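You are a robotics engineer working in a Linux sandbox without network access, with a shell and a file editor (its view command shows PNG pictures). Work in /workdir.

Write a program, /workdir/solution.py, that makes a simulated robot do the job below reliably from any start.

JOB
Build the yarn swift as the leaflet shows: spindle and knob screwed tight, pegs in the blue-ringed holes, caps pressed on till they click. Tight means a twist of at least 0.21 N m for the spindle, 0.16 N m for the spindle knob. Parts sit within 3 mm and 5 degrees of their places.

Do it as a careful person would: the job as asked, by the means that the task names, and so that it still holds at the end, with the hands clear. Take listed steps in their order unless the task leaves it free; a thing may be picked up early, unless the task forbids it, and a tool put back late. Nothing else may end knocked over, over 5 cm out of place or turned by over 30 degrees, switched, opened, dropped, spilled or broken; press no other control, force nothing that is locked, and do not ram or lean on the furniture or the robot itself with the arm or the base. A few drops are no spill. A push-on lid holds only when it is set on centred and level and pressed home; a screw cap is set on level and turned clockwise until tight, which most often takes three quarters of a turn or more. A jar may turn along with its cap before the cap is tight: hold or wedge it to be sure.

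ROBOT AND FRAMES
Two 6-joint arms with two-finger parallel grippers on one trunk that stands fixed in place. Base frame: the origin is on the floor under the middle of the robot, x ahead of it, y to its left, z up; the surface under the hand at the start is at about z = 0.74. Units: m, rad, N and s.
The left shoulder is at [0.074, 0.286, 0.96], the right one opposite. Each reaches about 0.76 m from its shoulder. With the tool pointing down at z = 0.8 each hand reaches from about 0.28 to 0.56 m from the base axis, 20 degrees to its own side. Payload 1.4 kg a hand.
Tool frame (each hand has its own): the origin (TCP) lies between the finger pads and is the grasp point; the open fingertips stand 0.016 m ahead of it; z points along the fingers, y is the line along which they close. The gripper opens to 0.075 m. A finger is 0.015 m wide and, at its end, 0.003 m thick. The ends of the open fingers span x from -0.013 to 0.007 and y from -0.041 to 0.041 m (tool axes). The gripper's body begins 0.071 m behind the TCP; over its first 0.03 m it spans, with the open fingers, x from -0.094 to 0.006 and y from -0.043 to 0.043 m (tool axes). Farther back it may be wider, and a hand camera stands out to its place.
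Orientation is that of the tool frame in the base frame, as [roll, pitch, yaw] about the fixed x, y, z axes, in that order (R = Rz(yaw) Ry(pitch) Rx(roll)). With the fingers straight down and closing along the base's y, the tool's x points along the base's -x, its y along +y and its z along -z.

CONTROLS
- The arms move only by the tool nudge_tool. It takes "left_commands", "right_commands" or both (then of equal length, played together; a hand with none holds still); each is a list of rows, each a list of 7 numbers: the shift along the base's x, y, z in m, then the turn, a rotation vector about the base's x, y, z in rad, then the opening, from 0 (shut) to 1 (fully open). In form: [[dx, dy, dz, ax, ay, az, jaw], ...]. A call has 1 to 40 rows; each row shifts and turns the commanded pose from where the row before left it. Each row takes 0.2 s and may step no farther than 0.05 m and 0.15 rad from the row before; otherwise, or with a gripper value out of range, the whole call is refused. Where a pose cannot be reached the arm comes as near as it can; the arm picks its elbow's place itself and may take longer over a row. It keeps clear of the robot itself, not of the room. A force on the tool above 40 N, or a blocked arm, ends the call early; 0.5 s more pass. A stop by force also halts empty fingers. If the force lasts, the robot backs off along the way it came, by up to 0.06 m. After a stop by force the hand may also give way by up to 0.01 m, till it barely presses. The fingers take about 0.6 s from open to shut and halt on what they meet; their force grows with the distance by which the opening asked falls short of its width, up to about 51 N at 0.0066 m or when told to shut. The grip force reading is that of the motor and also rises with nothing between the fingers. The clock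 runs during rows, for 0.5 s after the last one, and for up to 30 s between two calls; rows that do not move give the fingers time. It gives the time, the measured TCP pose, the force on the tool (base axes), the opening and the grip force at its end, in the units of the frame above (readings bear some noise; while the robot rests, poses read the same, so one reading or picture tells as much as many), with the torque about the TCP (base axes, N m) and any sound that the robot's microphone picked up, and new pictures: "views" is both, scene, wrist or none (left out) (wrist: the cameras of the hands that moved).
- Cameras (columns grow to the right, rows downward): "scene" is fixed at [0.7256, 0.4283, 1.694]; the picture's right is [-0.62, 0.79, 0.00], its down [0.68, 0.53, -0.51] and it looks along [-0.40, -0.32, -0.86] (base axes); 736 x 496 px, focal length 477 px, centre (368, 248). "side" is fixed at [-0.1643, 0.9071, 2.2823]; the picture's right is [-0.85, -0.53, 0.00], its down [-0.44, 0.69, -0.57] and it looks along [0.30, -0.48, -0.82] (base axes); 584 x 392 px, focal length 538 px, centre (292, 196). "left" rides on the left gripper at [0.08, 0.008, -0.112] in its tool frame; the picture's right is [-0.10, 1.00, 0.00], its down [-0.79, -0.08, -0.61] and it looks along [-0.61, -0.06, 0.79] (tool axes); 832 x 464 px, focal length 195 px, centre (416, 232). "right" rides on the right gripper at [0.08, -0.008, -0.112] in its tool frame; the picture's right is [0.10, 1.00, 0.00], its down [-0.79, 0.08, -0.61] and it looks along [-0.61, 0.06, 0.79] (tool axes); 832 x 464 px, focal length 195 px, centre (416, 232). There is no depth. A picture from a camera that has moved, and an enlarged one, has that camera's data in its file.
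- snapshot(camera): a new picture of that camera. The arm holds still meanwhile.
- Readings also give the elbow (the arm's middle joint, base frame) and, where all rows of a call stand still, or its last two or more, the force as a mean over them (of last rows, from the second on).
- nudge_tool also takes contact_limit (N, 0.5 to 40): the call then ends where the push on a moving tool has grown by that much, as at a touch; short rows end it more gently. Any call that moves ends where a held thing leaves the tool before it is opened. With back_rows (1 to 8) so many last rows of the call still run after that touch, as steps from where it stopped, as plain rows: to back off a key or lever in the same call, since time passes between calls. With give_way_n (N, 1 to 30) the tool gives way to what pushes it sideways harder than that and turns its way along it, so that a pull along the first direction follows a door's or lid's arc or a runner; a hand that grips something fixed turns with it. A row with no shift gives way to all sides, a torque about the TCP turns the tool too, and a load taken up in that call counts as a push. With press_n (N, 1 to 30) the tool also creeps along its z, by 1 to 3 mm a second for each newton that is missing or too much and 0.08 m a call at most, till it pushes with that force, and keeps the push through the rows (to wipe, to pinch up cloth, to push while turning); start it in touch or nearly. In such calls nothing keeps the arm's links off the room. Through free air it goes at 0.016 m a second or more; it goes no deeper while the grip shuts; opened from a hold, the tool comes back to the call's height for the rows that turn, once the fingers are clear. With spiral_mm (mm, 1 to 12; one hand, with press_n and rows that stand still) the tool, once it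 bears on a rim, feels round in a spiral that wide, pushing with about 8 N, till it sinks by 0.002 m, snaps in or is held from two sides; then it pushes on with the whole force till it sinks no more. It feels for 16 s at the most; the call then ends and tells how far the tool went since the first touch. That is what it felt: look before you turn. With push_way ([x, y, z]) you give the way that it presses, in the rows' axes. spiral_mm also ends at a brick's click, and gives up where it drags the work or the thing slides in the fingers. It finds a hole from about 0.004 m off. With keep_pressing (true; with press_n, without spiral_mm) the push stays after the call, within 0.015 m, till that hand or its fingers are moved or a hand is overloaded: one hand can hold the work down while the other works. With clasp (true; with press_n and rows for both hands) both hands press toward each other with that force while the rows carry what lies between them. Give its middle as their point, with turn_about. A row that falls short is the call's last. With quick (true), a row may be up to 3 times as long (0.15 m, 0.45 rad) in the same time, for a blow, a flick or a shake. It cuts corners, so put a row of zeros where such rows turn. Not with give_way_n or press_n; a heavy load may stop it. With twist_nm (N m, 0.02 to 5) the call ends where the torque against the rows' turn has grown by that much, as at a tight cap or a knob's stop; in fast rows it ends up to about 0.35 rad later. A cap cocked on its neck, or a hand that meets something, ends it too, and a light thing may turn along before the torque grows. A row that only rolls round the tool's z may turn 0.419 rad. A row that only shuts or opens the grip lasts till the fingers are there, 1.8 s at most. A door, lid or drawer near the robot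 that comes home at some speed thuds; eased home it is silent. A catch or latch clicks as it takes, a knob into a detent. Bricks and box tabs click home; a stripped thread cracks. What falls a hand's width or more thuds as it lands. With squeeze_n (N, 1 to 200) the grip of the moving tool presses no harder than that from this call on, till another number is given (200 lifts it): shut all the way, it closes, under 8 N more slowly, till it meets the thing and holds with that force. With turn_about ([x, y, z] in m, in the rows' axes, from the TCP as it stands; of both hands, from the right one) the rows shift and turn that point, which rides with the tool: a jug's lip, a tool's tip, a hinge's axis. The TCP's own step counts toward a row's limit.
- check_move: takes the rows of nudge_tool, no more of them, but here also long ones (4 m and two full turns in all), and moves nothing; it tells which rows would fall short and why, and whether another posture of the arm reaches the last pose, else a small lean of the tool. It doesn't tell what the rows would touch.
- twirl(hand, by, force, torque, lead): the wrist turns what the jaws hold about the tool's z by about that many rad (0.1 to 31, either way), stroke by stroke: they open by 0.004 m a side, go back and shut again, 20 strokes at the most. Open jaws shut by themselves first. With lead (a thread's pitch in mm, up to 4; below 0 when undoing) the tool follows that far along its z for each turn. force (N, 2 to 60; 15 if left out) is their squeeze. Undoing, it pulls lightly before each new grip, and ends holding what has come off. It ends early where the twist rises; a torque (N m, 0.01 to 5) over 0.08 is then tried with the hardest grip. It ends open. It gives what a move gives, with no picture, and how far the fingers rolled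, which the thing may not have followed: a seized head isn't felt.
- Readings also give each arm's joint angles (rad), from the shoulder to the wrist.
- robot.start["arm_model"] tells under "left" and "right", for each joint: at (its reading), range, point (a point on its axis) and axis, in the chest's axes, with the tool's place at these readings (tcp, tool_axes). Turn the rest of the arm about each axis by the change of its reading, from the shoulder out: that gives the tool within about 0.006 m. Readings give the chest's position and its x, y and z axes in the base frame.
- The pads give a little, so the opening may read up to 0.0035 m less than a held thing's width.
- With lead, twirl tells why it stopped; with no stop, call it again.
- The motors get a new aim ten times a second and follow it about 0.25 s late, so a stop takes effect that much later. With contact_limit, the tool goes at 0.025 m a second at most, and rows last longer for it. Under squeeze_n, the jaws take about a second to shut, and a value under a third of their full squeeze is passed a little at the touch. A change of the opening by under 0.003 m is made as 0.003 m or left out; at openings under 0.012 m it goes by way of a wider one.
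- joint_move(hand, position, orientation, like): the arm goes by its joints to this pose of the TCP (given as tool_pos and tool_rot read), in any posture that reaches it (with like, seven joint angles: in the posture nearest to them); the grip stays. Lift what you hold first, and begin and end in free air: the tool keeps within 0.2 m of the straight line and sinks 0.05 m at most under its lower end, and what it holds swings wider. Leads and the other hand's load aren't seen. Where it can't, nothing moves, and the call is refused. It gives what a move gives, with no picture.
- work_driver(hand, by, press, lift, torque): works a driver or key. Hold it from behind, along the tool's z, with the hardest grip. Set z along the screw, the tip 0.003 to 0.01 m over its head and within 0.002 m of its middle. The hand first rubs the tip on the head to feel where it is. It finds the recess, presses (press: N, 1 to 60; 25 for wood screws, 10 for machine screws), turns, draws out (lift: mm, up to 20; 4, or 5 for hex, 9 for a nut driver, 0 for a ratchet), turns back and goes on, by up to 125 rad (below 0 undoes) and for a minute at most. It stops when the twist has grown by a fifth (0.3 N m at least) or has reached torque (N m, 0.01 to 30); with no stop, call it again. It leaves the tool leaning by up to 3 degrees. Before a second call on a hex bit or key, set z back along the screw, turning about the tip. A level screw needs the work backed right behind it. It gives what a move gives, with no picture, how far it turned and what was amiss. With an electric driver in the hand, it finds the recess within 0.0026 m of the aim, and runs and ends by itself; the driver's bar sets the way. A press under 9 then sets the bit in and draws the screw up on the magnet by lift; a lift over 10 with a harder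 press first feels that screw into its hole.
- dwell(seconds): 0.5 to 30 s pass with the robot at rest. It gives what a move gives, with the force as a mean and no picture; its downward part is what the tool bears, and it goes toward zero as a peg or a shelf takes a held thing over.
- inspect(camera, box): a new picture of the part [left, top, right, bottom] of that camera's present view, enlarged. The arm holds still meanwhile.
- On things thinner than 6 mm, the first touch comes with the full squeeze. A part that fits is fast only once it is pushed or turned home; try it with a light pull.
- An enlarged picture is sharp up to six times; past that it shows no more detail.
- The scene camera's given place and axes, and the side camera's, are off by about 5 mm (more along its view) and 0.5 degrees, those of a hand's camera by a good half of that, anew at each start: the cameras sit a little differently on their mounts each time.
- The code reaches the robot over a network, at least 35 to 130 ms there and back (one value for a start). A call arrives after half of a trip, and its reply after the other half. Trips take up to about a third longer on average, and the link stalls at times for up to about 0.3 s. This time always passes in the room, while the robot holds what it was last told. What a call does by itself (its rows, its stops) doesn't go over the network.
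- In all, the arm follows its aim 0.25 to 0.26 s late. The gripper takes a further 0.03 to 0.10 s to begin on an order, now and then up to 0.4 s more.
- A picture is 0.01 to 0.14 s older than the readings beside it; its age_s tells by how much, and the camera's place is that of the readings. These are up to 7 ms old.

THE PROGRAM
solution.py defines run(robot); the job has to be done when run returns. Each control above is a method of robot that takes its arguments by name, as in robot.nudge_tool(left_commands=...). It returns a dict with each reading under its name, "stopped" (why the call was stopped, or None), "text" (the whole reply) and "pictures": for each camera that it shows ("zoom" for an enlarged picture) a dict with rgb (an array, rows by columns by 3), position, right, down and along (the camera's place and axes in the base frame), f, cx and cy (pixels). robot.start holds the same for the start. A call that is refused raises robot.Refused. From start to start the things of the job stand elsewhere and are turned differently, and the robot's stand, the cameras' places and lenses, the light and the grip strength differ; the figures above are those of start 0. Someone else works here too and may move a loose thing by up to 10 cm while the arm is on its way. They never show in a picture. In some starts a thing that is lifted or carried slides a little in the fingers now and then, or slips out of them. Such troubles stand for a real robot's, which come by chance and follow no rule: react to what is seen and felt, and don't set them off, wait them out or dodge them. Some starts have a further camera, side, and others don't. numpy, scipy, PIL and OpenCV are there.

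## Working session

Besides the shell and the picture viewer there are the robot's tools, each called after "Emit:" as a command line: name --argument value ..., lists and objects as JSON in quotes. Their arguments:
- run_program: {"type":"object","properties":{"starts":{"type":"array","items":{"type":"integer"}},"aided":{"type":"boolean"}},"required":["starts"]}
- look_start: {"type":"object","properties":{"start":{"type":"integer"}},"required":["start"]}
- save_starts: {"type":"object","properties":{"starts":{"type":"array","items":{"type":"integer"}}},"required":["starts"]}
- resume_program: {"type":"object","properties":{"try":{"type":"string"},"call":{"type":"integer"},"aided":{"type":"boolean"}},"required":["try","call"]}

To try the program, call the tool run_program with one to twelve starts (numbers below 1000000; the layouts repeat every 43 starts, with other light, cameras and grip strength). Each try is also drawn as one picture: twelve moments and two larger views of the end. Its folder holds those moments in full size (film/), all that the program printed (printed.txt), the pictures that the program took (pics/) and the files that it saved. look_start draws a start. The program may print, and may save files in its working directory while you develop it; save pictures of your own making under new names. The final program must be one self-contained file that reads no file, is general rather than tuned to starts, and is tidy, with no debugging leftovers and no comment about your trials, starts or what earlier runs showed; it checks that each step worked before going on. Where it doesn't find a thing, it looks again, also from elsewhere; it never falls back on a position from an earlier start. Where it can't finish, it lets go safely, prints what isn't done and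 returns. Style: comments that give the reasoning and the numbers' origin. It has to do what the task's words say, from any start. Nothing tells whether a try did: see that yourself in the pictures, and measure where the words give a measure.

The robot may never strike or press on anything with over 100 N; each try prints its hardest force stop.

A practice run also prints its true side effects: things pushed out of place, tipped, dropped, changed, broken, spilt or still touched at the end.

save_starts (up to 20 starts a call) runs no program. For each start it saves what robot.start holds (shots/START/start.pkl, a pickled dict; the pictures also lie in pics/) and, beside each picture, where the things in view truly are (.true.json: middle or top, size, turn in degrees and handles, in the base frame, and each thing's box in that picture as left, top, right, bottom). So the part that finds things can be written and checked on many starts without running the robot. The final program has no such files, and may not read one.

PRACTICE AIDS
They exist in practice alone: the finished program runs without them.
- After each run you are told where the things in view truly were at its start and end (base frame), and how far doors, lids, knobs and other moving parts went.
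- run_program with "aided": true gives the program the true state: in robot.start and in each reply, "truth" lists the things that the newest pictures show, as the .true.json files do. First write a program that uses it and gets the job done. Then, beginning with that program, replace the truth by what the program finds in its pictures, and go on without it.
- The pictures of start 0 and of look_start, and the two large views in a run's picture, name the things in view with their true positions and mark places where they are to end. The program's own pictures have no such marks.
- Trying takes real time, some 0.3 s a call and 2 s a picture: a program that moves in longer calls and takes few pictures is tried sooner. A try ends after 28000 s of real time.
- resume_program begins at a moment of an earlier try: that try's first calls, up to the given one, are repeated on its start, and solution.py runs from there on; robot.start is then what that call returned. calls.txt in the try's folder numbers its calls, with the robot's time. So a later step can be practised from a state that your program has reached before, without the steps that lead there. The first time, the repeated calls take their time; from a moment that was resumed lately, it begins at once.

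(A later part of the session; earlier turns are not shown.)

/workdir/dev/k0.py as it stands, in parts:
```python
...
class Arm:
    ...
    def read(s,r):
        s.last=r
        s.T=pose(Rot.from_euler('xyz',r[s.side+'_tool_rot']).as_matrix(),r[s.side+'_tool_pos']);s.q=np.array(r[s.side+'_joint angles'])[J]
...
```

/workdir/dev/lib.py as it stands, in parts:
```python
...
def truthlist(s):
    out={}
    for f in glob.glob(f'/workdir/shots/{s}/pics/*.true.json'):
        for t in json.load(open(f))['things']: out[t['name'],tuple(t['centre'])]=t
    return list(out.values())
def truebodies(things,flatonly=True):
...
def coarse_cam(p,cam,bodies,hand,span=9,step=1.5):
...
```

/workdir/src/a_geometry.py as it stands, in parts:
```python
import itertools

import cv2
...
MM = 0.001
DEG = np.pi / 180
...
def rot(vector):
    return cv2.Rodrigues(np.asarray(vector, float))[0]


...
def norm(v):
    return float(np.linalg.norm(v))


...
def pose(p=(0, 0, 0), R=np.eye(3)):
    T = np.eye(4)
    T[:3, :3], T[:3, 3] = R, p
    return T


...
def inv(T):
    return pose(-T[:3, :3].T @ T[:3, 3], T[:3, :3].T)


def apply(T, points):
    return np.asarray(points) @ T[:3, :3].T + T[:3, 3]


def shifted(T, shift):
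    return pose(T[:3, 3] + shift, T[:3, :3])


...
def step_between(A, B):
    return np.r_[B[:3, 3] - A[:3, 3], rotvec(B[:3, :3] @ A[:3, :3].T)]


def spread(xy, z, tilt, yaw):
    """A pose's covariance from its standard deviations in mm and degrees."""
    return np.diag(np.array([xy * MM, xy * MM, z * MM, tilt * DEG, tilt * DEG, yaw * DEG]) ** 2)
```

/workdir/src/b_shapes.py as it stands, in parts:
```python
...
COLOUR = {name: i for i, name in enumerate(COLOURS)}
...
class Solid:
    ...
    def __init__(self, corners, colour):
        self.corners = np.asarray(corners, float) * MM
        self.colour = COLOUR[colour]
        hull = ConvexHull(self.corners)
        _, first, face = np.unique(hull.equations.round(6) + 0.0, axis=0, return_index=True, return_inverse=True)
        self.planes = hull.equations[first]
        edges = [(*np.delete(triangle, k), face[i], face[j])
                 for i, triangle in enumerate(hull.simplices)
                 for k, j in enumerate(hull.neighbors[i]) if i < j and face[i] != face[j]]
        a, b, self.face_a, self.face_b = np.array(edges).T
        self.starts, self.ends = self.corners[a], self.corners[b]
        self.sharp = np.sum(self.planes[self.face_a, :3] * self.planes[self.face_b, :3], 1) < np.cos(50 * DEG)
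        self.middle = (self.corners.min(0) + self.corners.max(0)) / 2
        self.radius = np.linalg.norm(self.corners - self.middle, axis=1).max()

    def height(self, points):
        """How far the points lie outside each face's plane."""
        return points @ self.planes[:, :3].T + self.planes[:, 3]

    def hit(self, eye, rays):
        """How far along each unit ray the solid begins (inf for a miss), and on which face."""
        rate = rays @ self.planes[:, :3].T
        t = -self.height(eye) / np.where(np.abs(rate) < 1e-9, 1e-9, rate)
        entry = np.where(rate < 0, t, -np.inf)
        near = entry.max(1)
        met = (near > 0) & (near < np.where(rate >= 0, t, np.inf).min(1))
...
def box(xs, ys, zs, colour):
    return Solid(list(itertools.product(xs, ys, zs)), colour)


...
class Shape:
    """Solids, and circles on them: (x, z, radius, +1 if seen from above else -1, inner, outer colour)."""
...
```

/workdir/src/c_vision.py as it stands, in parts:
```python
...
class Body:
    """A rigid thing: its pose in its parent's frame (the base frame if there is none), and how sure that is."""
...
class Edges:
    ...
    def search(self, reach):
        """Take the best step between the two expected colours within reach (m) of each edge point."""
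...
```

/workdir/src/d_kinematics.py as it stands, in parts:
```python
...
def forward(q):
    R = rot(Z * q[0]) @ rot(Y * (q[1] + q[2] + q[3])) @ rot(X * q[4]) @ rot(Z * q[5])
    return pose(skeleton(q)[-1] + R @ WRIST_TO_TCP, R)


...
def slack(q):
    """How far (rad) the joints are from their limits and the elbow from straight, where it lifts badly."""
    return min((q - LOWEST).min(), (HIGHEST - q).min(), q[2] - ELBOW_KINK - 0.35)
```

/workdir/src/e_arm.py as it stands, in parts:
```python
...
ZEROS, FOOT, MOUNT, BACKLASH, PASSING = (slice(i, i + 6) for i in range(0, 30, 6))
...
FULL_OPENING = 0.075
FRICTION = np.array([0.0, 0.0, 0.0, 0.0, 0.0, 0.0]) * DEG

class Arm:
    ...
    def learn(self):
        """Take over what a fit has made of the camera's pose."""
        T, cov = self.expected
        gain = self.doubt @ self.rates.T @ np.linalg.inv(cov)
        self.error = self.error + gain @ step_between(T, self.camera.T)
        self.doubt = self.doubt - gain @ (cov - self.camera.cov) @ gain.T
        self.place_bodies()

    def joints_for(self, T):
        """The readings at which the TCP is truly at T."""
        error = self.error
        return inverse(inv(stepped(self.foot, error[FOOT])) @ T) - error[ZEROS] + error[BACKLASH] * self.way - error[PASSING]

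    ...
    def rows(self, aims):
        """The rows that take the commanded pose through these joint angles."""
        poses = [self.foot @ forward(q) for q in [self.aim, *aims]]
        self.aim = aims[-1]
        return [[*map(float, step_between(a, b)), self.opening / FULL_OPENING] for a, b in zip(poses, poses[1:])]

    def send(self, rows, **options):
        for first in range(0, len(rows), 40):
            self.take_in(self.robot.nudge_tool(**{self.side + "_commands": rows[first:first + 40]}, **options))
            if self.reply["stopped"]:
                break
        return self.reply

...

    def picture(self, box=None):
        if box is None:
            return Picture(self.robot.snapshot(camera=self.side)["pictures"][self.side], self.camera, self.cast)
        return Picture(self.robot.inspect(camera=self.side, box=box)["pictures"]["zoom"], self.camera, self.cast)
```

```bash
cd /workdir; cat > /tmp/t.py <<'EOF'
import sys; sys.path.insert(0,'/workdir/dev')
from lib import *
try:
    import matplotlib; print('mpl')
except Exception as e: print(e)
np.set_printoptions(precision=2,suppress=True,linewidth=170)
log=pickle.load(open('runs/006_start0/log.pkl','rb'))
for a,b in list(zip(log,log[1:]))[:42]:
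    print(b['tag'][:5].ljust(5),'daim',((b['aim']-a['aim'])/DEG).round(1),'lag',(b['aim']-b['q'])/DEG, np.array(b['f']))
EOF
python3 /tmp/t.py
```

```text
No module named 'matplotlib'
wait  daim [0. 0. 0. 0. 0. 0.] lag [ 0.13 -0.58 -0.02  0.04 -0.13 -0.38] [3.1 0.9 0.3]
small daim [ 0.3 -0.3 -0.2  0.7 -0.7 -0.7] lag [ 0.02 -0.69 -0.15 -0.13 -0.39 -0.33] [3.3 1.4 0. ]
small daim [ 0.3 -0.3 -0.2  0.7 -0.7 -0.7] lag [ 0.02 -0.58 -0.38  0.3  -0.49 -0.5 ] [ 2.5  0.8 -0.4]
small daim [ 0.3 -0.3 -0.2  0.8 -0.8 -0.7] lag [ 0.19 -0.43 -0.63  0.44 -0.33 -0.16] [-1.8 -0.6 -2.2]
small daim [ 0.3 -0.3 -0.2  0.8 -0.8 -0.7] lag [ 0.08 -0.49 -0.61  0.48 -0.36 -0.52] [ 0.3  0.5 -2.8]
small daim [ 0.3 -0.3 -0.2  0.8 -0.8 -0.7] lag [-0.04 -0.39 -0.5   0.39 -0.63 -0.53] [ 0.  -0.5 -2.8]
small daim [ 0.3 -0.3 -0.2  0.8 -0.8 -0.7] lag [ 0.17 -0.44 -0.63  0.38 -0.18 -0.28] [-0.3  0.  -1.9]
small daim [-0.3  0.3  0.2 -0.8  0.8  0.7] lag [-0.08 -0.35 -0.26 -0.06  0.21 -0.  ] [-0.5 -0.8 -1.4]
small daim [-0.3  0.3  0.2 -0.8  0.8  0.7] lag [-0.09  0.   -0.11 -0.24  0.19  0.14] [-1.9 -1.  -0.9]
small daim [-0.3  0.3  0.2 -0.8  0.8  0.7] lag [-0.33  0.27  0.08 -0.45  0.08 -0.22] [-0.6  0.1  1.1]
small daim [-0.3  0.3  0.2 -0.7  0.8  0.7] lag [-0.16  0.45  0.31 -0.45  0.44  0.31] [ 1.3 -0.6  1.6]
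small daim [-0.3  0.3  0.2 -0.7  0.7  0.7] lag [-0.26  0.53  0.46 -0.41  0.46  0.09] [-0.7  0.4  0.8]
small daim [-0.3  0.3  0.2 -0.7  0.7  0.7] lag [-0.52  0.33  0.4  -0.43  0.08  0.02] [-0.7  0.2  0.5]
small daim [-0.3  0.3  0.2 -0.7  0.7  0.7] lag [-0.2   0.53  0.4  -0.5   0.46  0.24] [ 0.2 -0.2  0.9]
far   daim [-56.2   5.9 -15.9   8.    2.5  13.3] lag [ 0.53  0.42 -0.2  -0.21  0.42  1.02] [-3.3  2.6 -1.4]
wait  daim [0. 0. 0. 0. 0. 0.] lag [ 0.56  0.49 -0.26 -0.12  0.32  0.97] [-2.2  1.6 -0.6]
mid   daim [-2.5  2.5 -2.5 -5.  -5.  -5. ] lag [-0.27  0.71 -0.49 -0.42 -0.68 -0.31] [-4.1  2.9 -1.7]
mid   daim [ 2.5 -2.5 -2.5 -5.   5.  -5. ] lag [ 0.11 -0.93 -0.35 -0.41  0.27 -0.2 ] [-1.  -0.5 -1.8]
mid   daim [ 2.5 -2.5 -2.5  5.  -5.  -5. ] lag [ 0.07 -0.61 -0.3   0.48 -0.48 -0.55] [-2.4  0.2 -1.4]
mid   daim [-2.5 -2.5 -2.5  5.   5.   5. ] lag [-0.34 -1.03 -0.05  0.14  0.21  0.05] [ 0.9  0.6 -1.2]
far   daim [21.5 17.3  3.2 13.6  2.1 94.9] lag [ 0.05  0.76 -0.08  0.38  0.2  -0.18] [-3.1  0.8  0.3]
wait  daim [0. 0. 0. 0. 0. 0.] lag [ 0.06  0.67  0.04  0.26  0.28 -0.15] [-1.1 -0.4  0.4]
small daim [-0.3  0.3 -0.2 -0.8 -0.7  0.7] lag [-0.13  0.39 -0.15 -0.41 -0.29 -0.03] [-4.5  1.2 -1.1]
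small daim [-0.3  0.3 -0.2 -0.8 -0.7  0.7] lag [-0.21  0.53 -0.34 -0.35 -0.6   0.33] [-7.4  1.7 -1.1]
small daim [-0.3  0.3 -0.2 -0.8 -0.7  0.7] lag [-0.12  0.51 -0.37  0.03 -0.37  0.17] [-3.   0.7 -0.3]
small daim [-0.3  0.3 -0.2 -0.8 -0.7  0.7] lag [-0.24  0.43 -0.26 -0.15 -0.52 -0.02] [0.9 0.  0.1]
small daim [-0.3  0.3 -0.2 -0.8 -0.7  0.7] lag [-0.31  0.39 -0.13 -0.06 -0.55  0.13] [-0.1  0.2  0.7]
small daim [-0.3  0.3 -0.2 -0.8 -0.7  0.7] lag [-0.37  0.32  0.01 -0.56 -0.59  0.12] [-3.3 -0.2 -1.2]
small daim [ 0.3 -0.3  0.2  0.8  0.7 -0.7] lag [-0.2   0.27  0.03  0.12 -0.05 -0.39] [ 1.  -0.3  0.2]
small daim [ 0.3 -0.3  0.2  0.8  0.7 -0.7] lag [ 0.01 -0.08  0.41 -0.1   0.53 -0.24] [0.8 0.2 0. ]
small daim [ 0.3 -0.3  0.2  0.8  0.7 -0.7] lag [ 0.07 -0.32  0.47 -0.14  0.53 -0.21] [-1.3  0.  -1. ]
small daim [ 0.3 -0.3  0.2  0.8  0.7 -0.7] lag [ 0.23 -0.46  0.17  0.01  0.58 -0.03] [-1.5 -0.1 -0.9]
small daim [ 0.3 -0.3  0.2  0.8  0.7 -0.7] lag [ 0.04 -0.6   0.06  0.29  0.16 -0.36] [-1.4 -0.1 -1.3]
small daim [ 0.3 -0.3  0.2  0.8  0.7 -0.7] lag [ 0.18 -0.65  0.13 -0.18  0.38 -0.32] [ 2.9  0.  -0.2]
small daim [ 0.3 -0.3  0.2  0.8  0.8 -0.7] lag [ 0.37 -0.88  0.36  0.16  0.34 -0.18] [ 0.2  0.3 -0.6]
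far   daim [ 9.6 -9.9  1.6 -1.  14.1 31.8] lag [ 0.   -0.29  0.09  0.05  0.26  0.02] [ 6.3 -0.9  1.6]
wait  daim [0. 0. 0. 0. 0. 0.] lag [ 0.05 -0.31  0.1   0.05  0.32 -0.05] [ 2.8 -0.1  1.1]
mid   daim [ 2.5 -2.5 -2.5 -5.  -5.   5. ] lag [ 0.03 -0.46 -0.77  0.09 -0.46  0.26] [ 2.5  0.2 -1.3]
mid   daim [ 2.5  2.5 -2.5  5.   5.  -5. ] lag [ 0.22  0.64 -0.69  0.49  0.34 -0.24] [-4.7 -0.6 -2.5]
mid   daim [-2.5  2.5  2.5  5.   5.   5. ] lag [-0.23  0.41 -0.01  0.27  0.28  0.38] [-1.   1.5 -0.6]
mid   daim [ 2.5  2.5 -2.5 -5.   5.   5. ] lag [ 0.16  0.2   0.12 -0.69  0.41 -0.03] [-5.8 -0.2 -2.5]
far   daim [   7.2  -14.4   27.   -27.1  -30.9 -126.9] lag [ 0.15 -0.34  0.21 -0.11 -0.45 -0.42] [ 4.1 -0.1  0.7]
```

```bash
cd /workdir; cat > /tmp/t.py <<'EOF'
import sys; sys.path.insert(0,'/workdir/dev')
from lib import *
np.set_printoptions(precision=2,suppress=True,linewidth=170)
for s in (0,1):
  full=pickle.load(open(f'runs/006_start{s}/log.pkl','rb'))
  for side in ('left','right'):
    log=[l for l in full if l['side']==side]
    sg=-1 if side=='left' else 1
    J=np.array([np.array(l['j'])[[0,1,3,4,5,6]] for l in log]); J[:,4]-=np.pi/2; J*= [sg,1,1,1,sg,sg]
    Q=np.array([l['q'] for l in log]); A=np.array([l['aim'] for l in log]); tag=np.array([l['tag'] for l in log])
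    print(s,side,'q-J mean',(Q-J).mean(0)/DEG,'sd',(Q-J).std(0)/DEG)
    w=np.flatnonzero(tag=='wait'); print('   wait dq rms',(Q[w]-Q[w-1]).std(0)/DEG,'dJ',(J[w]-J[w-1]).std(0)/DEG)
    for nm,V in (('Q',Q),('J',J+(Q-J).mean(0))):
      for t in ('mid','far','small'):
        k=np.flatnonzero(tag==t); k=k[k>3]
        if t=='small': k=np.array([i for i in k if all(tag[i-j]=='small' and np.sign(A[i-j,0]-A[i-j-1,0])==np.sign(A[i,0]-A[i-1,0]) for j in range(4))])
        D=np.sign(A[k]-A[k-1]); L=(A-V)[k]/DEG
        co=np.array([np.linalg.lstsq(np.c_[D[:,j],np.ones(len(k))],L[:,j],rcond=None)[0] for j in range(6)])
        print('  ',nm,t.ljust(5),'band',co[:,0],'sag',co[:,1],'res',(L-D*co[:,0]-co[:,1]).std(0))
EOF
python3 /tmp/t.py
```

```text
0 left q-J mean [ 0.03  0.02 -0.14  0.12  0.    0.02] sd [0.05 0.06 0.07 0.05 0.05 0.06]
   wait dq rms [0.04 0.05 0.06 0.08 0.05 0.05] dJ [0.05 0.03 0.04 0.04 0.05 0.03]
   Q mid   band [0.41 0.83 0.6  1.14 0.65 0.96] sag [-0.15 -0.28  0.15  0.76  0.08 -0.85] res [0.56 1.07 0.78 2.79 0.89 2.4 ]
   Q far   band [0.16 0.53 0.34 0.17 0.26 0.28] sag [-0.07 -0.01 -0.01 -0.05 -0.04 -0.16] res [0.25 0.2  0.26 0.25 0.19 0.31]
   Q small band [0.14 0.45 0.3  0.33 0.39 0.27] sag [-0.05 -0.04 -0.1   0.01  0.   -0.08] res [0.11 0.11 0.2  0.19 0.15 0.15]
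   J mid   band [0.4  0.83 0.58 1.14 0.64 0.97] sag [-0.16 -0.31  0.18  0.74  0.08 -0.86] res [0.57 1.04 0.76 2.8  0.9  2.39]
   J far   band [0.15 0.53 0.38 0.17 0.27 0.26] sag [-0.08 -0.02 -0.04 -0.04 -0.03 -0.16] res [0.26 0.19 0.24 0.21 0.2  0.3 ]
   J small band [0.13 0.46 0.3  0.32 0.38 0.27] sag [-0.04 -0.02 -0.1   0.01  0.01 -0.08] res [0.1  0.11 0.21 0.18 0.13 0.14]
0 right q-J mean [ 0.04 -0.01 -0.11  0.11  0.    0.04] sd [0.05 0.06 0.07 0.06 0.05 0.06]
   wait dq rms [0.03 0.02 0.04 0.05 0.05 0.04] dJ [0.04 0.03 0.03 0.05 0.03 0.05]
   Q mid   band [0.2  0.54 0.44 0.31 0.4  0.28] sag [-0.1  -0.02  0.06 -0.23 -0.05 -0.08] res [0.12 0.19 0.17 0.17 0.15 0.14]
   Q far   band [0.17 0.57 0.52 0.28 0.4  0.24] sag [-0.09  0.05  0.03 -0.05 -0.05 -0.06] res [0.15 0.18 0.2  0.2  0.11 0.17]
   Q small band [0.15 0.43 0.31 0.36 0.4  0.24] sag [-0.07 -0.08  0.08 -0.1  -0.01 -0.06] res [0.11 0.15 0.15 0.18 0.13 0.18]
   J mid   band [0.2  0.52 0.45 0.32 0.41 0.29] sag [-0.12 -0.02  0.07 -0.22 -0.04 -0.07] res [0.12 0.16 0.17 0.19 0.16 0.14]
   J far   band [0.17 0.56 0.54 0.28 0.4  0.24] sag [-0.1   0.05  0.03 -0.04 -0.05 -0.05] res [0.16 0.16 0.19 0.2  0.11 0.17]
   J small band [0.15 0.42 0.31 0.37 0.42 0.23] sag [-0.07 -0.08  0.07 -0.11 -0.01 -0.07] res [0.11 0.14 0.14 0.15 0.13 0.17]
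1 left q-J mean [-0.02  0.03 -0.1   0.08 -0.   -0.01] sd [0.05 0.07 0.08 0.06 0.05 0.06]
   wait dq rms [0.05 0.06 0.08 0.04 0.06 0.06] dJ [0.05 0.07 0.1  0.03 0.03 0.07]
   Q mid   band [0.41 0.75 0.57 1.08 0.54 1.01] sag [-0.18 -0.21  0.05  0.76  0.1  -0.76] res [0.6  1.05 0.74 2.79 0.7  2.36]
   Q far   band [0.14 0.53 0.52 0.28 0.28 0.27] sag [-0.04  0.   -0.12 -0.05 -0.02 -0.08] res [0.23 0.22 0.27 0.24 0.14 0.23]
   Q small band [0.21 0.47 0.32 0.3  0.34 0.31] sag [-0.06 -0.06 -0.01 -0.1  -0.01 -0.06] res [0.09 0.16 0.25 0.21 0.13 0.16]
   J mid   band [0.42 0.74 0.56 1.06 0.55 1.02] sag [-0.2  -0.24  0.08  0.76  0.09 -0.76] res [0.6  1.01 0.73 2.79 0.71 2.37]
   J far   band [0.13 0.55 0.56 0.29 0.29 0.23] sag [-0.04 -0.01 -0.14 -0.04 -0.03 -0.07] res [0.22 0.21 0.24 0.25 0.12 0.25]
   J small band [0.22 0.45 0.31 0.3  0.34 0.31] sag [-0.06 -0.05 -0.02 -0.1  -0.01 -0.06] res [0.09 0.16 0.26 0.22 0.13 0.15]
1 right q-J mean [-0.01 -0.01 -0.07  0.07 -0.   -0.01] sd [0.05 0.05 0.06 0.06 0.05 0.07]
   wait dq rms [0.05 0.03 0.07 0.04 0.08 0.07] dJ [0.04 0.04 0.07 0.03 0.06 0.04]
   Q mid   band [0.22 0.53 0.4  0.33 0.43 0.37] sag [-0.09 -0.03  0.03 -0.16 -0.07 -0.12] res [0.15 0.2  0.18 0.2  0.16 0.18]
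   Q far   band [0.2  0.52 0.55 0.22 0.39 0.51] sag [-0.1   0.02  0.05 -0.09 -0.07 -0.13] res [0.16 0.19 0.28 0.28 0.17 0.2 ]
   Q small band [0.15 0.44 0.33 0.33 0.39 0.32] sag [-0.09 -0.03 -0.   -0.07 -0.06 -0.12] res [0.13 0.16 0.23 0.24 0.13 0.22]
   J mid   band [0.22 0.53 0.39 0.32 0.45 0.34] sag [-0.09 -0.03  0.03 -0.16 -0.07 -0.13] res [0.15 0.19 0.16 0.16 0.17 0.16]
   J far   band [0.2  0.48 0.52 0.23 0.39 0.46] sag [-0.1  -0.    0.06 -0.11 -0.07 -0.13] res [0.13 0.18 0.28 0.27 0.15 0.17]
   J small band [0.15 0.44 0.33 0.32 0.39 0.33] sag [-0.09 -0.02 -0.   -0.06 -0.06 -0.12] res [0.13 0.17 0.23 0.23 0.14 0.22]
```

```bash
cd /workdir; cat > /tmp/t.py <<'EOF'
import sys; sys.path.insert(0,'/workdir/dev')
from lib import *
np.set_printoptions(precision=2,suppress=True,linewidth=170)
for s in (0,1):
  full=pickle.load(open(f'runs/006_start{s}/log.pkl','rb'))
  for side in ('right',):
    log=[l for l in full if l['side']==side]
    Q=np.array([l['q'] for l in log]); A=np.array([l['aim'] for l in log])
    tau=[]
    for l in log:
        T=forward(l['q']); Jm=np.array([step_between(T,forward(l['q']+1e-5*e)) for e in np.eye(6)]).T/1e-5
        tau.append(Jm.T@np.r_[l['f'],l['t']])
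    tau=np.array(tau);L=A-Q
    for j in range(6):
        c=np.polyfit(L[:,j],tau[:,j],1); print(j,'k',c.round(2),'corr',np.corrcoef(L[:,j],tau[:,j])[0,1].round(2),'tau sd',tau[:,j].std().round(3))
EOF
python3 /tmp/t.py
```

```text
0 k [-17.1   -0.04] corr -0.25 tau sd 0.241
1 k [5.45 0.04] corr 0.13 tau sd 0.339
2 k [-74.48   0.09] corr -0.59 tau sd 0.883
3 k [-8.86 -0.06] corr -0.1 tau sd 0.609
4 k [-9.58  0.  ] corr -0.48 tau sd 0.142
5 k [-6.76 -0.01] corr -0.33 tau sd 0.109
0 k [-19.2   0. ] corr -0.32 tau sd 0.221
1 k [3.95 0.06] corr 0.09 tau sd 0.34
2 k [-72.68   0.02] corr -0.67 tau sd 0.828
3 k [-1.   -0.03] corr -0.01 tau sd 0.566
4 k [-7.48 -0.03] corr -0.42 tau sd 0.124
5 k [-4.84 -0.01] corr -0.34 tau sd 0.104
```

```bash
cd /workdir; python3 - <<'EOF'
import re
s=open('src/b_shapes.py').read()
s=s.replace("self.colour = COLOUR[colour]\n","self.colour = COLOUR.get(colour, -1)\n")
s=s.replace('''        self.radius = np.linalg.norm(self.corners - self.middle, axis=1).max()

    def gap(self, points):
''','''        self.radius = np.linalg.norm(self.corners - self.middle, axis=1).max()

    @functools.cached_property
    def points(self):
        """Points on the edges, some 6 mm apart, to test for contact with."""
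        points = np.vstack([np.linspace(a, b, int(norm(b - a) / 0.006) + 2)
                            for solid in self.solids for a, b in zip(solid.starts, solid.ends)])
        points = np.vstack([self.corners, points])
        return points[np.unique(np.round(points / 0.004), axis=0, return_index=True)[1]]

    def gap(self, points):
''')
open('src/b_shapes.py','w').write(s)
s=open('src/a_geometry.py').read()
s=s.replace("import itertools\n","import functools\nimport itertools\n")
open('src/a_geometry.py','w').write(s)
s=open('src/e_arm.py').read()
s=s.replace("FRICTION = np.array([0.0, 0.0, 0.0, 0.0, 0.0, 0.0]) * DEG","FRICTION = np.array([0.18, 0.5, 0.38, 0.32, 0.4, 0.28]) * DEG")
s=s.replace('''    def picture(self''','''    def steer(self, path, pace=1.0, **options):
        """Take the readings through a path: each joint is aimed past its goal by what friction keeps it short."""
        aims, last, lag = [], self.q, np.clip(self.aim - self.q, -FRICTION, FRICTION)
        if np.any(np.abs(self.aim - self.q) > FRICTION + 0.6 * DEG):
            self.aim = self.q + lag
        for q in path:
            share = np.clip((q - last) / (0.15 * DEG), -1, 1)
            lag = lag + np.abs(share) * (np.sign(share) * FRICTION - lag)
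            aims.append(q + lag)
            last = q
        return self.run(aims, pace, **options)

    def picture(self''')
open('src/e_arm.py','w').write(s)
EOF
cat > solution.py <<'EOF'
import sys; sys.path.insert(0,'/workdir/dev')
from lib import *
np.set_printoptions(precision=2,suppress=True,linewidth=170)
def run(robot):
    s=int(os.getcwd().split('start')[-1])
    B=truebodies(truthlist(s)); rest=[b for b in B if b.name=='bar rest'][0]
    table=Body('table',Shape([box((-226.5,546),(-961.5,291),(-20,0),'mat'),box((-238.5,558),(-973.5,303),(-20,-0.3),'pale')]),pose([*rest.p[:2],0.74]))
    B.append(table)
    arms=[Arm(robot,'left'),Arm(robot,'right')]
    rng=np.random.default_rng(1); log=[]; pics=[]
    arms[1].steer([arms[1].joints_for(pose([.2,-.55,.96],rot(-Z)@DOWN))])
    for arm,sg in zip(arms,(1,-1)):
        def rec(tag,**k):
            r=arm.reply; log.append(dict(side=arm.side,tag=tag,aim=arm.aim.copy(),q=arm.q.copy(),j=r[arm.side+'_joint angles'],f=r[arm.side+'_force'],t=r[arm.side+'_ft_torque'],clock=r['clock'],st=r['stopped'],text=r['text'],**k))
        def look(first=False):
            p=arm.picture(); bodies=B+[a.hand for a in arms]
            T0=arm.camera.T
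            if first: coarse_cam(p,arm.camera,B,[arm.hand]); arm.camera.cov=spread(20,20,4,4)
            m=fit([p],B,[arm.camera],bodies,(25,12,6,3,1.5) if first else (12,6,3,1.5))
            d=step_between(T0,arm.camera.T); n=sum(v[1] for v in m.values())
            print(arm.side[0],(d[:3]/MM).round(1),(d[3:]/DEG),round(sum(v[0]*v[1] for v in m.values())/n,2),n)
            if first: arm.camera.cov=np.linalg.inv(np.linalg.inv(arm.camera.cov)+np.linalg.inv(arm.expected[1]))
            arm.learn(); rec('look',cam=arm.camera.T,err=arm.error.copy())
        n=0
        while n<12:
            T=pose([rest.p[0]-rng.uniform(0,.15),rest.p[1]-.335+sg*rng.uniform(0.05,.3),rng.uniform(.92,.98)],rot(Z*rng.uniform(-1.9,1.9)*(n>0))@rot(Y*rng.uniform(-.5,.2)*(n>0))@rot(X*rng.uniform(-.4,.4)*(n>0))@DOWN)
            q=arm.joints_for(T)
            if slack(q)<0.1 or apply(T,[[.1,0,-.11],[-.094,0,-.07]])[:,2].min()<.92: continue
            arm.steer([q]); rec('far',want=q); look(n==0)
            n+=1
        print(arm.error[ZEROS]/DEG,arm.error[FOOT]*1000,arm.error[MOUNT]*1000,arm.error[BACKLASH]/DEG)
        # press on the table
        arm.opening=0
        P=np.array([rest.p[0]-0.12,rest.p[1]-.335+0.02*sg,0.74]); T=pose(P+[0,0,.15],DOWN)
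        arm.steer([arm.joints_for(T)]); look()
        arm.steer([arm.joints_for(pose(P+[0,0,z],DOWN)) for z in (.1,.06,.03)]); look()
        for z in np.arange(.024,-.002,-.002):
            arm.steer([arm.joints_for(pose(P+[0,0,z],DOWN))]) if z>0.02 else arm.send(arm.rows([arm.joints_for(pose(P+[0,0,z],DOWN))]*3))
            rec('press',hand=arm.hand.T)
            if arm.reply['stopped']: break
        arm.run([arm.joints_for(pose(P+[0,0,.025],DOWN))]); rec('up',hand=arm.hand.T)
        for N in (5,10,20):
            arm.send(arm.rows([arm.aim]*20),press_n=N); rec('press_n',hand=arm.hand.T)
        arm.send([[0,0,0.02,0,0,0,0]]); rec('up20',hand=arm.hand.T)
        arm.opening=FULL_OPENING
        arm.aim=arm.q.copy()
        arm.steer([arm.joints_for(pose(P+[0,0,z],DOWN)) for z in (.06,.1,.2)])
        arm.steer([arm.joints_for(pose([.2,sg*.55,.96],rot(Z*sg)@DOWN))])
    pickle.dump(log,open('log.pkl','wb'))
EOF
```

```text
(no output)
```

Emit:
run_program --starts '[0]' --aided true

```text
start 0: the program ran to its end; ended at 130 s after 97 calls; force stops 0; side effects: none; picture: runs/007_start0/film.png
truly, at the start (base frame, m): pale swift foot middle [0.365, -0.01, 0.759], turned -90.0 degrees; dark swift foot middle [0.37, 0.325, 0.768], turned 0.0 degrees; nylon bush middle [0.212, -0.336, 0.754], turned 84.0 degrees; pale swift arm middle [0.37, 0.397, 0.766], turned 0.0 degrees; dark swift arm middle [0.37, 0.253, 0.766], turned 0.0 degrees; skein peg middle [0.44, -0.27, 0.808], turned -90.0 degrees; skein peg middle [0.44, -0.32, 0.808], turned -90.0 degrees; skein peg middle [0.44, -0.37, 0.808], turned -90.0 degrees; skein peg middle [0.44, -0.42, 0.808], turned -90.0 degrees; spindle middle [0.298, -0.422, 0.759], turned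 -65.0 degrees; spindle knob middle [0.208, -0.41, 0.759], turned -136.0 degrees; peg cap middle [0.37, -0.275, 0.758], turned -90.0 degrees; peg cap middle [0.397, -0.34, 0.758], turned 114.0 degrees; peg cap middle [0.505, -0.353, 0.75], turned -41.0 degrees; peg cap middle [0.338, -0.326, 0.758], turned -131.0 degrees; peg rack middle [0.33, -0.345, 0.752], turned -90.0 degrees
truly, at the end (base frame, m): pale swift foot middle [0.365, -0.01, 0.759], turned -90.0 degrees; dark swift foot middle [0.37, 0.325, 0.768], turned 0.0 degrees; nylon bush middle [0.212, -0.336, 0.754], turned 84.0 degrees; pale swift arm middle [0.37, 0.397, 0.766], turned 0.0 degrees; dark swift arm middle [0.37, 0.253, 0.766], turned 0.0 degrees; skein peg middle [0.44, -0.27, 0.808], turned -90.0 degrees; skein peg middle [0.44, -0.32, 0.808], turned -90.0 degrees; skein peg middle [0.44, -0.37, 0.808], turned -90.0 degrees; skein peg middle [0.44, -0.42, 0.808], turned -90.0 degrees; spindle middle [0.298, -0.422, 0.759], turned -65.0 degrees; spindle knob middle [0.208, -0.41, 0.759], turned -136.0 degrees; peg cap middle [0.37, -0.275, 0.758], turned -90.0 degrees; peg cap middle [0.397, -0.34, 0.758], turned 114.0 degrees; peg cap middle [0.505, -0.353, 0.75], turned -41.0 degrees; peg cap middle [0.338, -0.326, 0.758], turned -131.0 degrees; peg rack middle [0.33, -0.345, 0.752], turned -90.0 degrees
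l [ 0.2  2.  -3.5] [ 1.06  0.24 -1.29] 0.84 1208
l [ 4.7  2.7 -0.3] [-0.03  0.34  0.14] 0.85 532
l [ 0.5 -0.9  0.9] [ 0.03  0.1  -0.08] 0.83 1060
l [-1.3 -0.9  0.1] [ 0.58 -0.57 -0.25] 0.8 728
l [ 0.6  0.8 -0.8] [ 0.09 -0.07 -0.03] 0.76 924
l [-0.8 -1.9  0.6] [ 0.12 -0.03  0.02] 0.86 687
l [-0.1  0.5 -0.7] [-0.1  -0.24  0.19] 0.82 1100
l [-1.  -0.7  0.4] [ 0.    0.15 -0.14] 0.8 477
l [-0.5  0.1 -0.9] [ 0.15  0.16 -0.05] 0.76 759
l [ 0.2  0.1 -0.4] [ 0.02 -0.04  0.02] 0.77 467
l [ 0.8 -0.5  0.3] [-0.13 -0.53 -0.17] 0.82 1005
l [-0.1  0.2 -0.6] [ 0.39  0.04 -0.06] 0.71 347
[-0.2   0.29  0.59  0.51 -0.83  1.28] [  4.04  -2.02  -2.82   2.83 -14.6    0.66] [-0.16  0.54  2.18 -2.83 -5.91 -0.37] [ 0.14 -0.02 -0.03  0.06  0.05 -0.  ]
l [ 1.1  0.7 -0.2] [0.08 0.1  0.17] 0.8 1238
l [ 0.7 -0.3 -0.3] [ 0.1  -0.07  0.02] 0.76 704
r [-6.7  6.5 -4.8] [-1.49 -2.53  0.64] 0.75 1230
r [-0.3 -2.6  0.4] [-0.16  0.2   0.01] 0.9 705
r [ 1.9 -0.3 -0.8] [ 0.5  -0.34 -0.04] 0.7 613
r [ 0.6 -0.8 -0.6] [-0.1  -0.25 -0.17] 0.81 973
r [-1.2  0.5 -0.1] [-0.1   0.16  0.07] 0.85 706
r [-0.5  0.5 -0.4] [-0.04  0.19  0.11] 0.83 582
r [ 0.4  0.2 -0.2] [ 0.05 -0.1  -0.32] 0.76 844
r [-0.4 -0.  -0. ] [0.08 0.05 0.16] 0.85 694
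r [ 0.3 -1.9  0.7] [-0.27 -0.   -0.09] 0.79 394
r [ 1.2  0.8 -0.6] [-0.09 -0.34  0.11] 0.85 416
r [-0.2  1.  -0.7] [-0.17  0.24 -0.13] 0.81 833
r [-0.4  0.4  0.5] [0.15 0.13 0.06] 0.85 649
[ 0.62  0.74 -0.21 -0.95  2.44  0.24] [ -5.23   2.51  -2.41  -1.57 -17.86   3.78] [ 1.72  0.69 -1.91 -3.25  4.41 -1.04] [0.1  0.02 0.02 0.1  0.07 0.02]
r [-0.   0.1 -0.1] [ 0.02 -0.1   0.22] 0.77 1271
r [-0.   0.6 -0.3] [ 0.1  -0.07  0.03] 0.79 705
```

```bash
cd /workdir; cat > /tmp/t.py <<'EOF'
import sys; sys.path.insert(0,'/workdir/dev')
from lib import *
np.set_printoptions(precision=2,suppress=True,linewidth=190)
log=pickle.load(open(f'runs/007_start0/log.pkl','rb'))
print('steer err',np.array([l['q']-l['want'] for l in log if l['tag']=='far']).std(0)/DEG)
for l in log:
    if 'hand' in l and l['side']=='right':
        T=forward(l['q']); Jm=np.array([step_between(T,forward(l['q']+1e-5*e)) for e in np.eye(6)]).T/1e-5
        print(l['tag'][:7].ljust(7),(l['hand'][:3,3]*1000).round(1),'lag',(l['aim']-l['q'])/DEG,'dz',round((forward(l['aim'])-T)[2,3]*1000,1),'F',np.array(l['f']),'tau',Jm.T@np.r_[l['f'],l['t']],l['st'] or '')
print([l['text'] for l in log if l['tag']=='press_n'][-1])
EOF
python3 /tmp/t.py
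```

```text
steer err [0.29 0.35 0.28 0.43 0.21 0.37]
press   [248.4 -30.5 762.7] lag [-0.1   0.35 -0.19 -0.21 -0.42  0.21] dz -1.1 F [-3.3 -2.9  1.8] tau [ 0.38  0.37  1.58  1.17 -0.11 -0.16] 
press   [250.5 -28.8 761.6] lag [-0.12  0.44 -0.28  0.01 -0.41  0.07] dz -1.3 F [-1.8 -2.   0.4] tau [ 0.1   0.45  1.09  0.7  -0.   -0.09] 
press   [250.5 -28.9 761.6] lag [-0.06  0.25  0.1  -0.19 -0.04 -0.08] dz -1.6 F [ 0.  -0.5  1. ] tau [-0.12 -0.18  0.05  0.17  0.    0.01] 
press   [250.2 -29.3 760.4] lag [-0.04  0.37  0.08 -0.22 -0.03 -0.06] dz -2.3 F [-0.8 -1.   1.9] tau [-0.03 -0.3   0.26  0.4  -0.04  0.01] 
press   [250.2 -29.3 759.8] lag [-0.07  0.58  0.14 -0.56 -0.02 -0.09] dz -3.8 F [-0.6 -0.6  1.6] tau [ 0.03 -0.28  0.15  0.3  -0.06 -0.  ] 
press   [251.  -28.3 756.5] lag [-0.11  0.37  0.16 -0.13 -0.04 -0.09] dz -2.5 F [-0.2  0.6  0.5] tau [ 0.17 -0.17 -0.16 -0.01 -0.07  0.03] 
press   [251.4 -27.5 755.4] lag [-0.18  0.6   0.06  0.07 -0.05 -0.1 ] dz -3.3 F [0.6 0.  1.5] tau [-0.17 -0.52 -0.37 -0.03  0.01  0.01] 
press   [251.7 -27.3 753.9] lag [-0.08  0.63  0.2  -0.1  -0.04 -0.06] dz -3.9 F [-0.5 -0.4  1.3] tau [ 0.08 -0.21  0.12  0.25 -0.06 -0.03] 
press   [251.8 -27.3 753.6] lag [-0.06  0.9   0.22 -0.4  -0.04 -0.1 ] dz -5.5 F [-0.2 -0.3  3.1] tau [-0.   -0.88 -0.32  0.18 -0.02 -0.01] 
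press   [251.8 -27.3 753.5] lag [-0.06  1.18  0.29 -0.76 -0.04 -0.08] dz -7.4 F [-0.2 -0.5  4.4] tau [-0.04 -1.27 -0.47  0.24 -0.08 -0.02] 
press   [251.8 -27.3 753.4] lag [-0.07  1.48  0.34 -1.1  -0.04 -0.07] dz -9.3 F [0.1 0.2 5.7] tau [ 0.01 -1.7  -0.85  0.22 -0.19  0.02] 
press   [251.8 -27.3 753.3] lag [-0.07  1.79  0.36 -1.43 -0.04 -0.08] dz -11.2 F [ 0.5 -1.4  6.4] tau [-0.42 -1.75 -0.6   0.44  0.01 -0.03] 
press   [251.8 -27.3 753.2] lag [-0.06  2.09  0.4  -1.77 -0.04 -0.08] dz -13.1 F [-0.1 -1.4  6.3] tau [-0.26 -1.67 -0.45  0.49 -0.08 -0.03] 
up      [247.2 -32.9 759.9] lag [ 0.09 -0.72 -0.33  0.06  0.05  0.03] dz 4.7 F [-0.2  0.  -0.6] tau [-0.01  0.19  0.12 -0.01  0.02  0.06] 
press_n [251.2 -27.7 753.1] lag [-0.2  -1.6  -0.63  2.99  0.   -0.16] dz 11.9 F [ 0.  -0.7  8.1] tau [-0.16 -2.38 -1.    0.37 -0.19  0.01] 
press_n [251.3 -27.5 753.1] lag [-0.16 -1.67 -0.54  2.89  0.09 -0.12] dz 11.9 F [-0.2 -0.8  7.7] tau [-0.09 -2.19 -0.83  0.44 -0.16 -0.03] 
press_n [251.3 -27.5 753.1] lag [-0.16 -1.67 -0.54  2.89  0.09 -0.12] dz 11.9 F [ 0.  -0.8  8. ] tau [-0.15 -2.34 -0.96  0.38 -0.18 -0.02] 
up20    [247.5 -31.8 754.9] lag [-0.16 -1.43 -0.53  1.23  0.04 -0.05] dz 9.7 F [ 1.6  1.1 -2.6] tau [-0.21  0.37 -0.43 -0.57  0.18  0.04] 
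clock: 123.1
left_tool_pos: [0.2016, 0.548, 0.9688]
left_tool_rot: [-3.128, 0.019, -2.119]
left_force: [1.0, 1.4, -0.2]
left_ft_torque: [0.03, -0.01, 0.02]
left_grip_width: 0.0749
left_grip_force: 0.1
left_joint angles: [-1.056, 0.201, 0.0, 1.644, 1.278, 1.557, -0.033]
left_elbow: [0.0959, 0.3632, 1.219]
right_tool_pos: [0.249, -0.0308, 0.7581]
right_tool_rot: [3.107, -0.049, 3.129]
right_force: [0.0, -0.8, 8.0]
right_ft_torque: [-0.04, -0.06, 0.0]
right_grip_width: 0.0
right_grip_force: 36.8
right_joint angles: [0.829, 0.635, 0.0, 1.95, 0.562, 1.511, 0.841]
right_elbow: [0.18, -0.17, 1.1721]
right hand out of reach, approached as far as the arm can: row 1 (row 1: the arm would meet the robot's body; short by 0.0 m and 0.0 rad)
right joints allow a turn about the tool's z of: [1.222, -2.094]
chest position: [0.0, -0.0002, 0.9599]
chest axes: [[1.0, 0.0, 0.0001], [0.0, 1.0, 0.0], [-0.0001, 0.0, 1.0]]
```

```bash
cd /workdir
cat > solution.py <<'EOF'
import sys,re; sys.path.insert(0,'/workdir/dev')
from lib import *
np.set_printoptions(precision=3,suppress=True,linewidth=170)
def run(robot):
    arm=Arm(robot,'right'); other=Arm(robot,'left'); log=[]
    other.steer([other.joints_for(pose([.2,.55,.96],rot(Z)@DOWN))])
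    arm.run([arm.joints_for(pose([.33,-.2,.96],DOWN))])
    here=arm.foot@forward(arm.aim)
    def probe(T,d):
        rows=[[*map(float,step_between(here,T)),1]]+[[*map(float,d),0,0,0,1]]*39
        r=robot.check_move(right_commands=rows); t=r['text']
        m=re.search(r'row (\d+): ([^;)]*)',t)
        k=int(m.group(1)) if m else 41
        S=shifted(T,np.array(d)*(k-1.5)); log.append((S,m.group(2) if m else None))
        print(S[:3,3],k,m.group(2)[-22:] if m else t[-60:])
    for y in (-.03,-.16,-.3,-.42,-.52):
        for z,yaw,g in ((.755,0,0),(.72,0,0),(.755,1.5,0),(.755,-1.5,0),(.755,0,-.6),(.755,1.2,.6)):
            probe(pose([.36,y,z],rot(Z*yaw)@rot(Y*g)@DOWN),[-.006,0,0])
    for y in (-.03,-.5):
        probe(pose([.1,y,1.0],rot(Z*1.5*np.sign(y+.3))@DOWN),[0,0,-.005])
    pickle.dump(log,open('log.pkl','wb'))
    p=robot.start['pictures']['scene']
EOF
```

```text
(no output)
```

Emit:
run_program --starts '[0]' --aided true

```text
start 0: the program ran to its end; ended at 8 s after 34 calls; force stops 0; side effects: none; picture: runs/008_start0/film.png
truly, at the start (base frame, m): pale swift foot middle [0.365, -0.01, 0.759], turned -90.0 degrees; dark swift foot middle [0.37, 0.325, 0.768], turned 0.0 degrees; nylon bush middle [0.212, -0.336, 0.754], turned 84.0 degrees; pale swift arm middle [0.37, 0.397, 0.766], turned 0.0 degrees; dark swift arm middle [0.37, 0.253, 0.766], turned 0.0 degrees; skein peg middle [0.44, -0.27, 0.808], turned -90.0 degrees; skein peg middle [0.44, -0.32, 0.808], turned -90.0 degrees; skein peg middle [0.44, -0.37, 0.808], turned -90.0 degrees; skein peg middle [0.44, -0.42, 0.808], turned -90.0 degrees; spindle middle [0.298, -0.422, 0.759], turned -65.0 degrees; spindle knob middle [0.208, -0.41, 0.759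], turned -136.0 degrees; peg cap middle [0.37, -0.275, 0.758], turned -90.0 degrees; peg cap middle [0.397, -0.34, 0.758], turned 114.0 degrees; peg cap middle [0.505, -0.353, 0.75], turned -41.0 degrees; peg cap middle [0.338, -0.326, 0.758], turned -131.0 degrees; peg rack middle [0.33, -0.345, 0.752], turned -90.0 degrees
truly, at the end (base frame, m): pale swift foot middle [0.365, -0.01, 0.759], turned -90.0 degrees; dark swift foot middle [0.37, 0.325, 0.768], turned 0.0 degrees; nylon bush middle [0.212, -0.336, 0.754], turned 84.0 degrees; pale swift arm middle [0.37, 0.397, 0.766], turned 0.0 degrees; dark swift arm middle [0.37, 0.253, 0.766], turned 0.0 degrees; skein peg middle [0.44, -0.27, 0.808], turned -90.0 degrees; skein peg middle [0.44, -0.32, 0.808], turned -90.0 degrees; skein peg middle [0.44, -0.37, 0.808], turned -90.0 degrees; skein peg middle [0.44, -0.42, 0.808], turned -90.0 degrees; spindle middle [0.298, -0.422, 0.759], turned -65.0 degrees; spindle knob middle [0.208, -0.41, 0.759], turned -136.0 degrees; peg cap middle [0.37, -0.275, 0.758], turned -90.0 degrees; peg cap middle [0.397, -0.34, 0.758], turned 114.0 degrees; peg cap middle [0.505, -0.353, 0.75], turned -41.0 degrees; peg cap middle [0.338, -0.326, 0.758], turned -131.0 degrees; peg rack middle [0.33, -0.345, 0.752], turned -90.0 degrees
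[ 0.171 -0.03   0.755] 33  meet the robot's body
[ 0.267 -0.03   0.72 ] 17  meet the robot's body
[ 0.225 -0.03   0.755] 24  meet the robot's body
[ 0.363 -0.03   0.755] 1  (1 is at the shoulder
[ 0.315 -0.03   0.755] 9  meet the robot's body
[ 0.363 -0.03   0.755] 1  (1 is at the shoulder
[ 0.171 -0.16   0.755] 33  meet the robot's body
[ 0.261 -0.16   0.72 ] 18  meet the robot's body
[ 0.225 -0.16   0.755] 24  meet the robot's body
[ 0.225 -0.16   0.755] 24  meet the robot's body
[ 0.315 -0.16   0.755] 9  meet the robot's body
[ 0.213 -0.16   0.755] 26  meet the robot's body
[ 0.201 -0.3    0.755] 28  meet the robot's body
[ 0.267 -0.3    0.72 ] 17  meet the robot's body
[ 0.225 -0.3    0.755] 24  meet the robot's body
[ 0.225 -0.3    0.755] 24  meet the robot's body
[ 0.315 -0.3    0.755] 9  meet the robot's body
[ 0.213 -0.3    0.755] 26  meet the robot's body
[ 0.171 -0.42   0.755] 33  meet the robot's body
[ 0.261 -0.42   0.72 ] 18  meet the robot's body
[ 0.225 -0.42   0.755] 24  meet the robot's body
[ 0.225 -0.42   0.755] 24  meet the robot's body
[ 0.315 -0.42   0.755] 9  meet the robot's body
[ 0.213 -0.42   0.755] 26  meet the robot's body
[ 0.123 -0.52   0.755] 41 every row is in reach
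[ 0.123 -0.52   0.72 ] 41 every row is in reach
[ 0.327 -0.52   0.755] 7  (1 is at the shoulder
[ 0.123 -0.52   0.755] 41 every row is in reach
[ 0.123 -0.52   0.755] 41 every row is in reach
[ 0.165 -0.52   0.755] 34  meet the robot's body
[ 0.1   -0.03   0.873] 27  meet the robot's body
[ 0.1   -0.5    0.802] 41 every row is in reach
```

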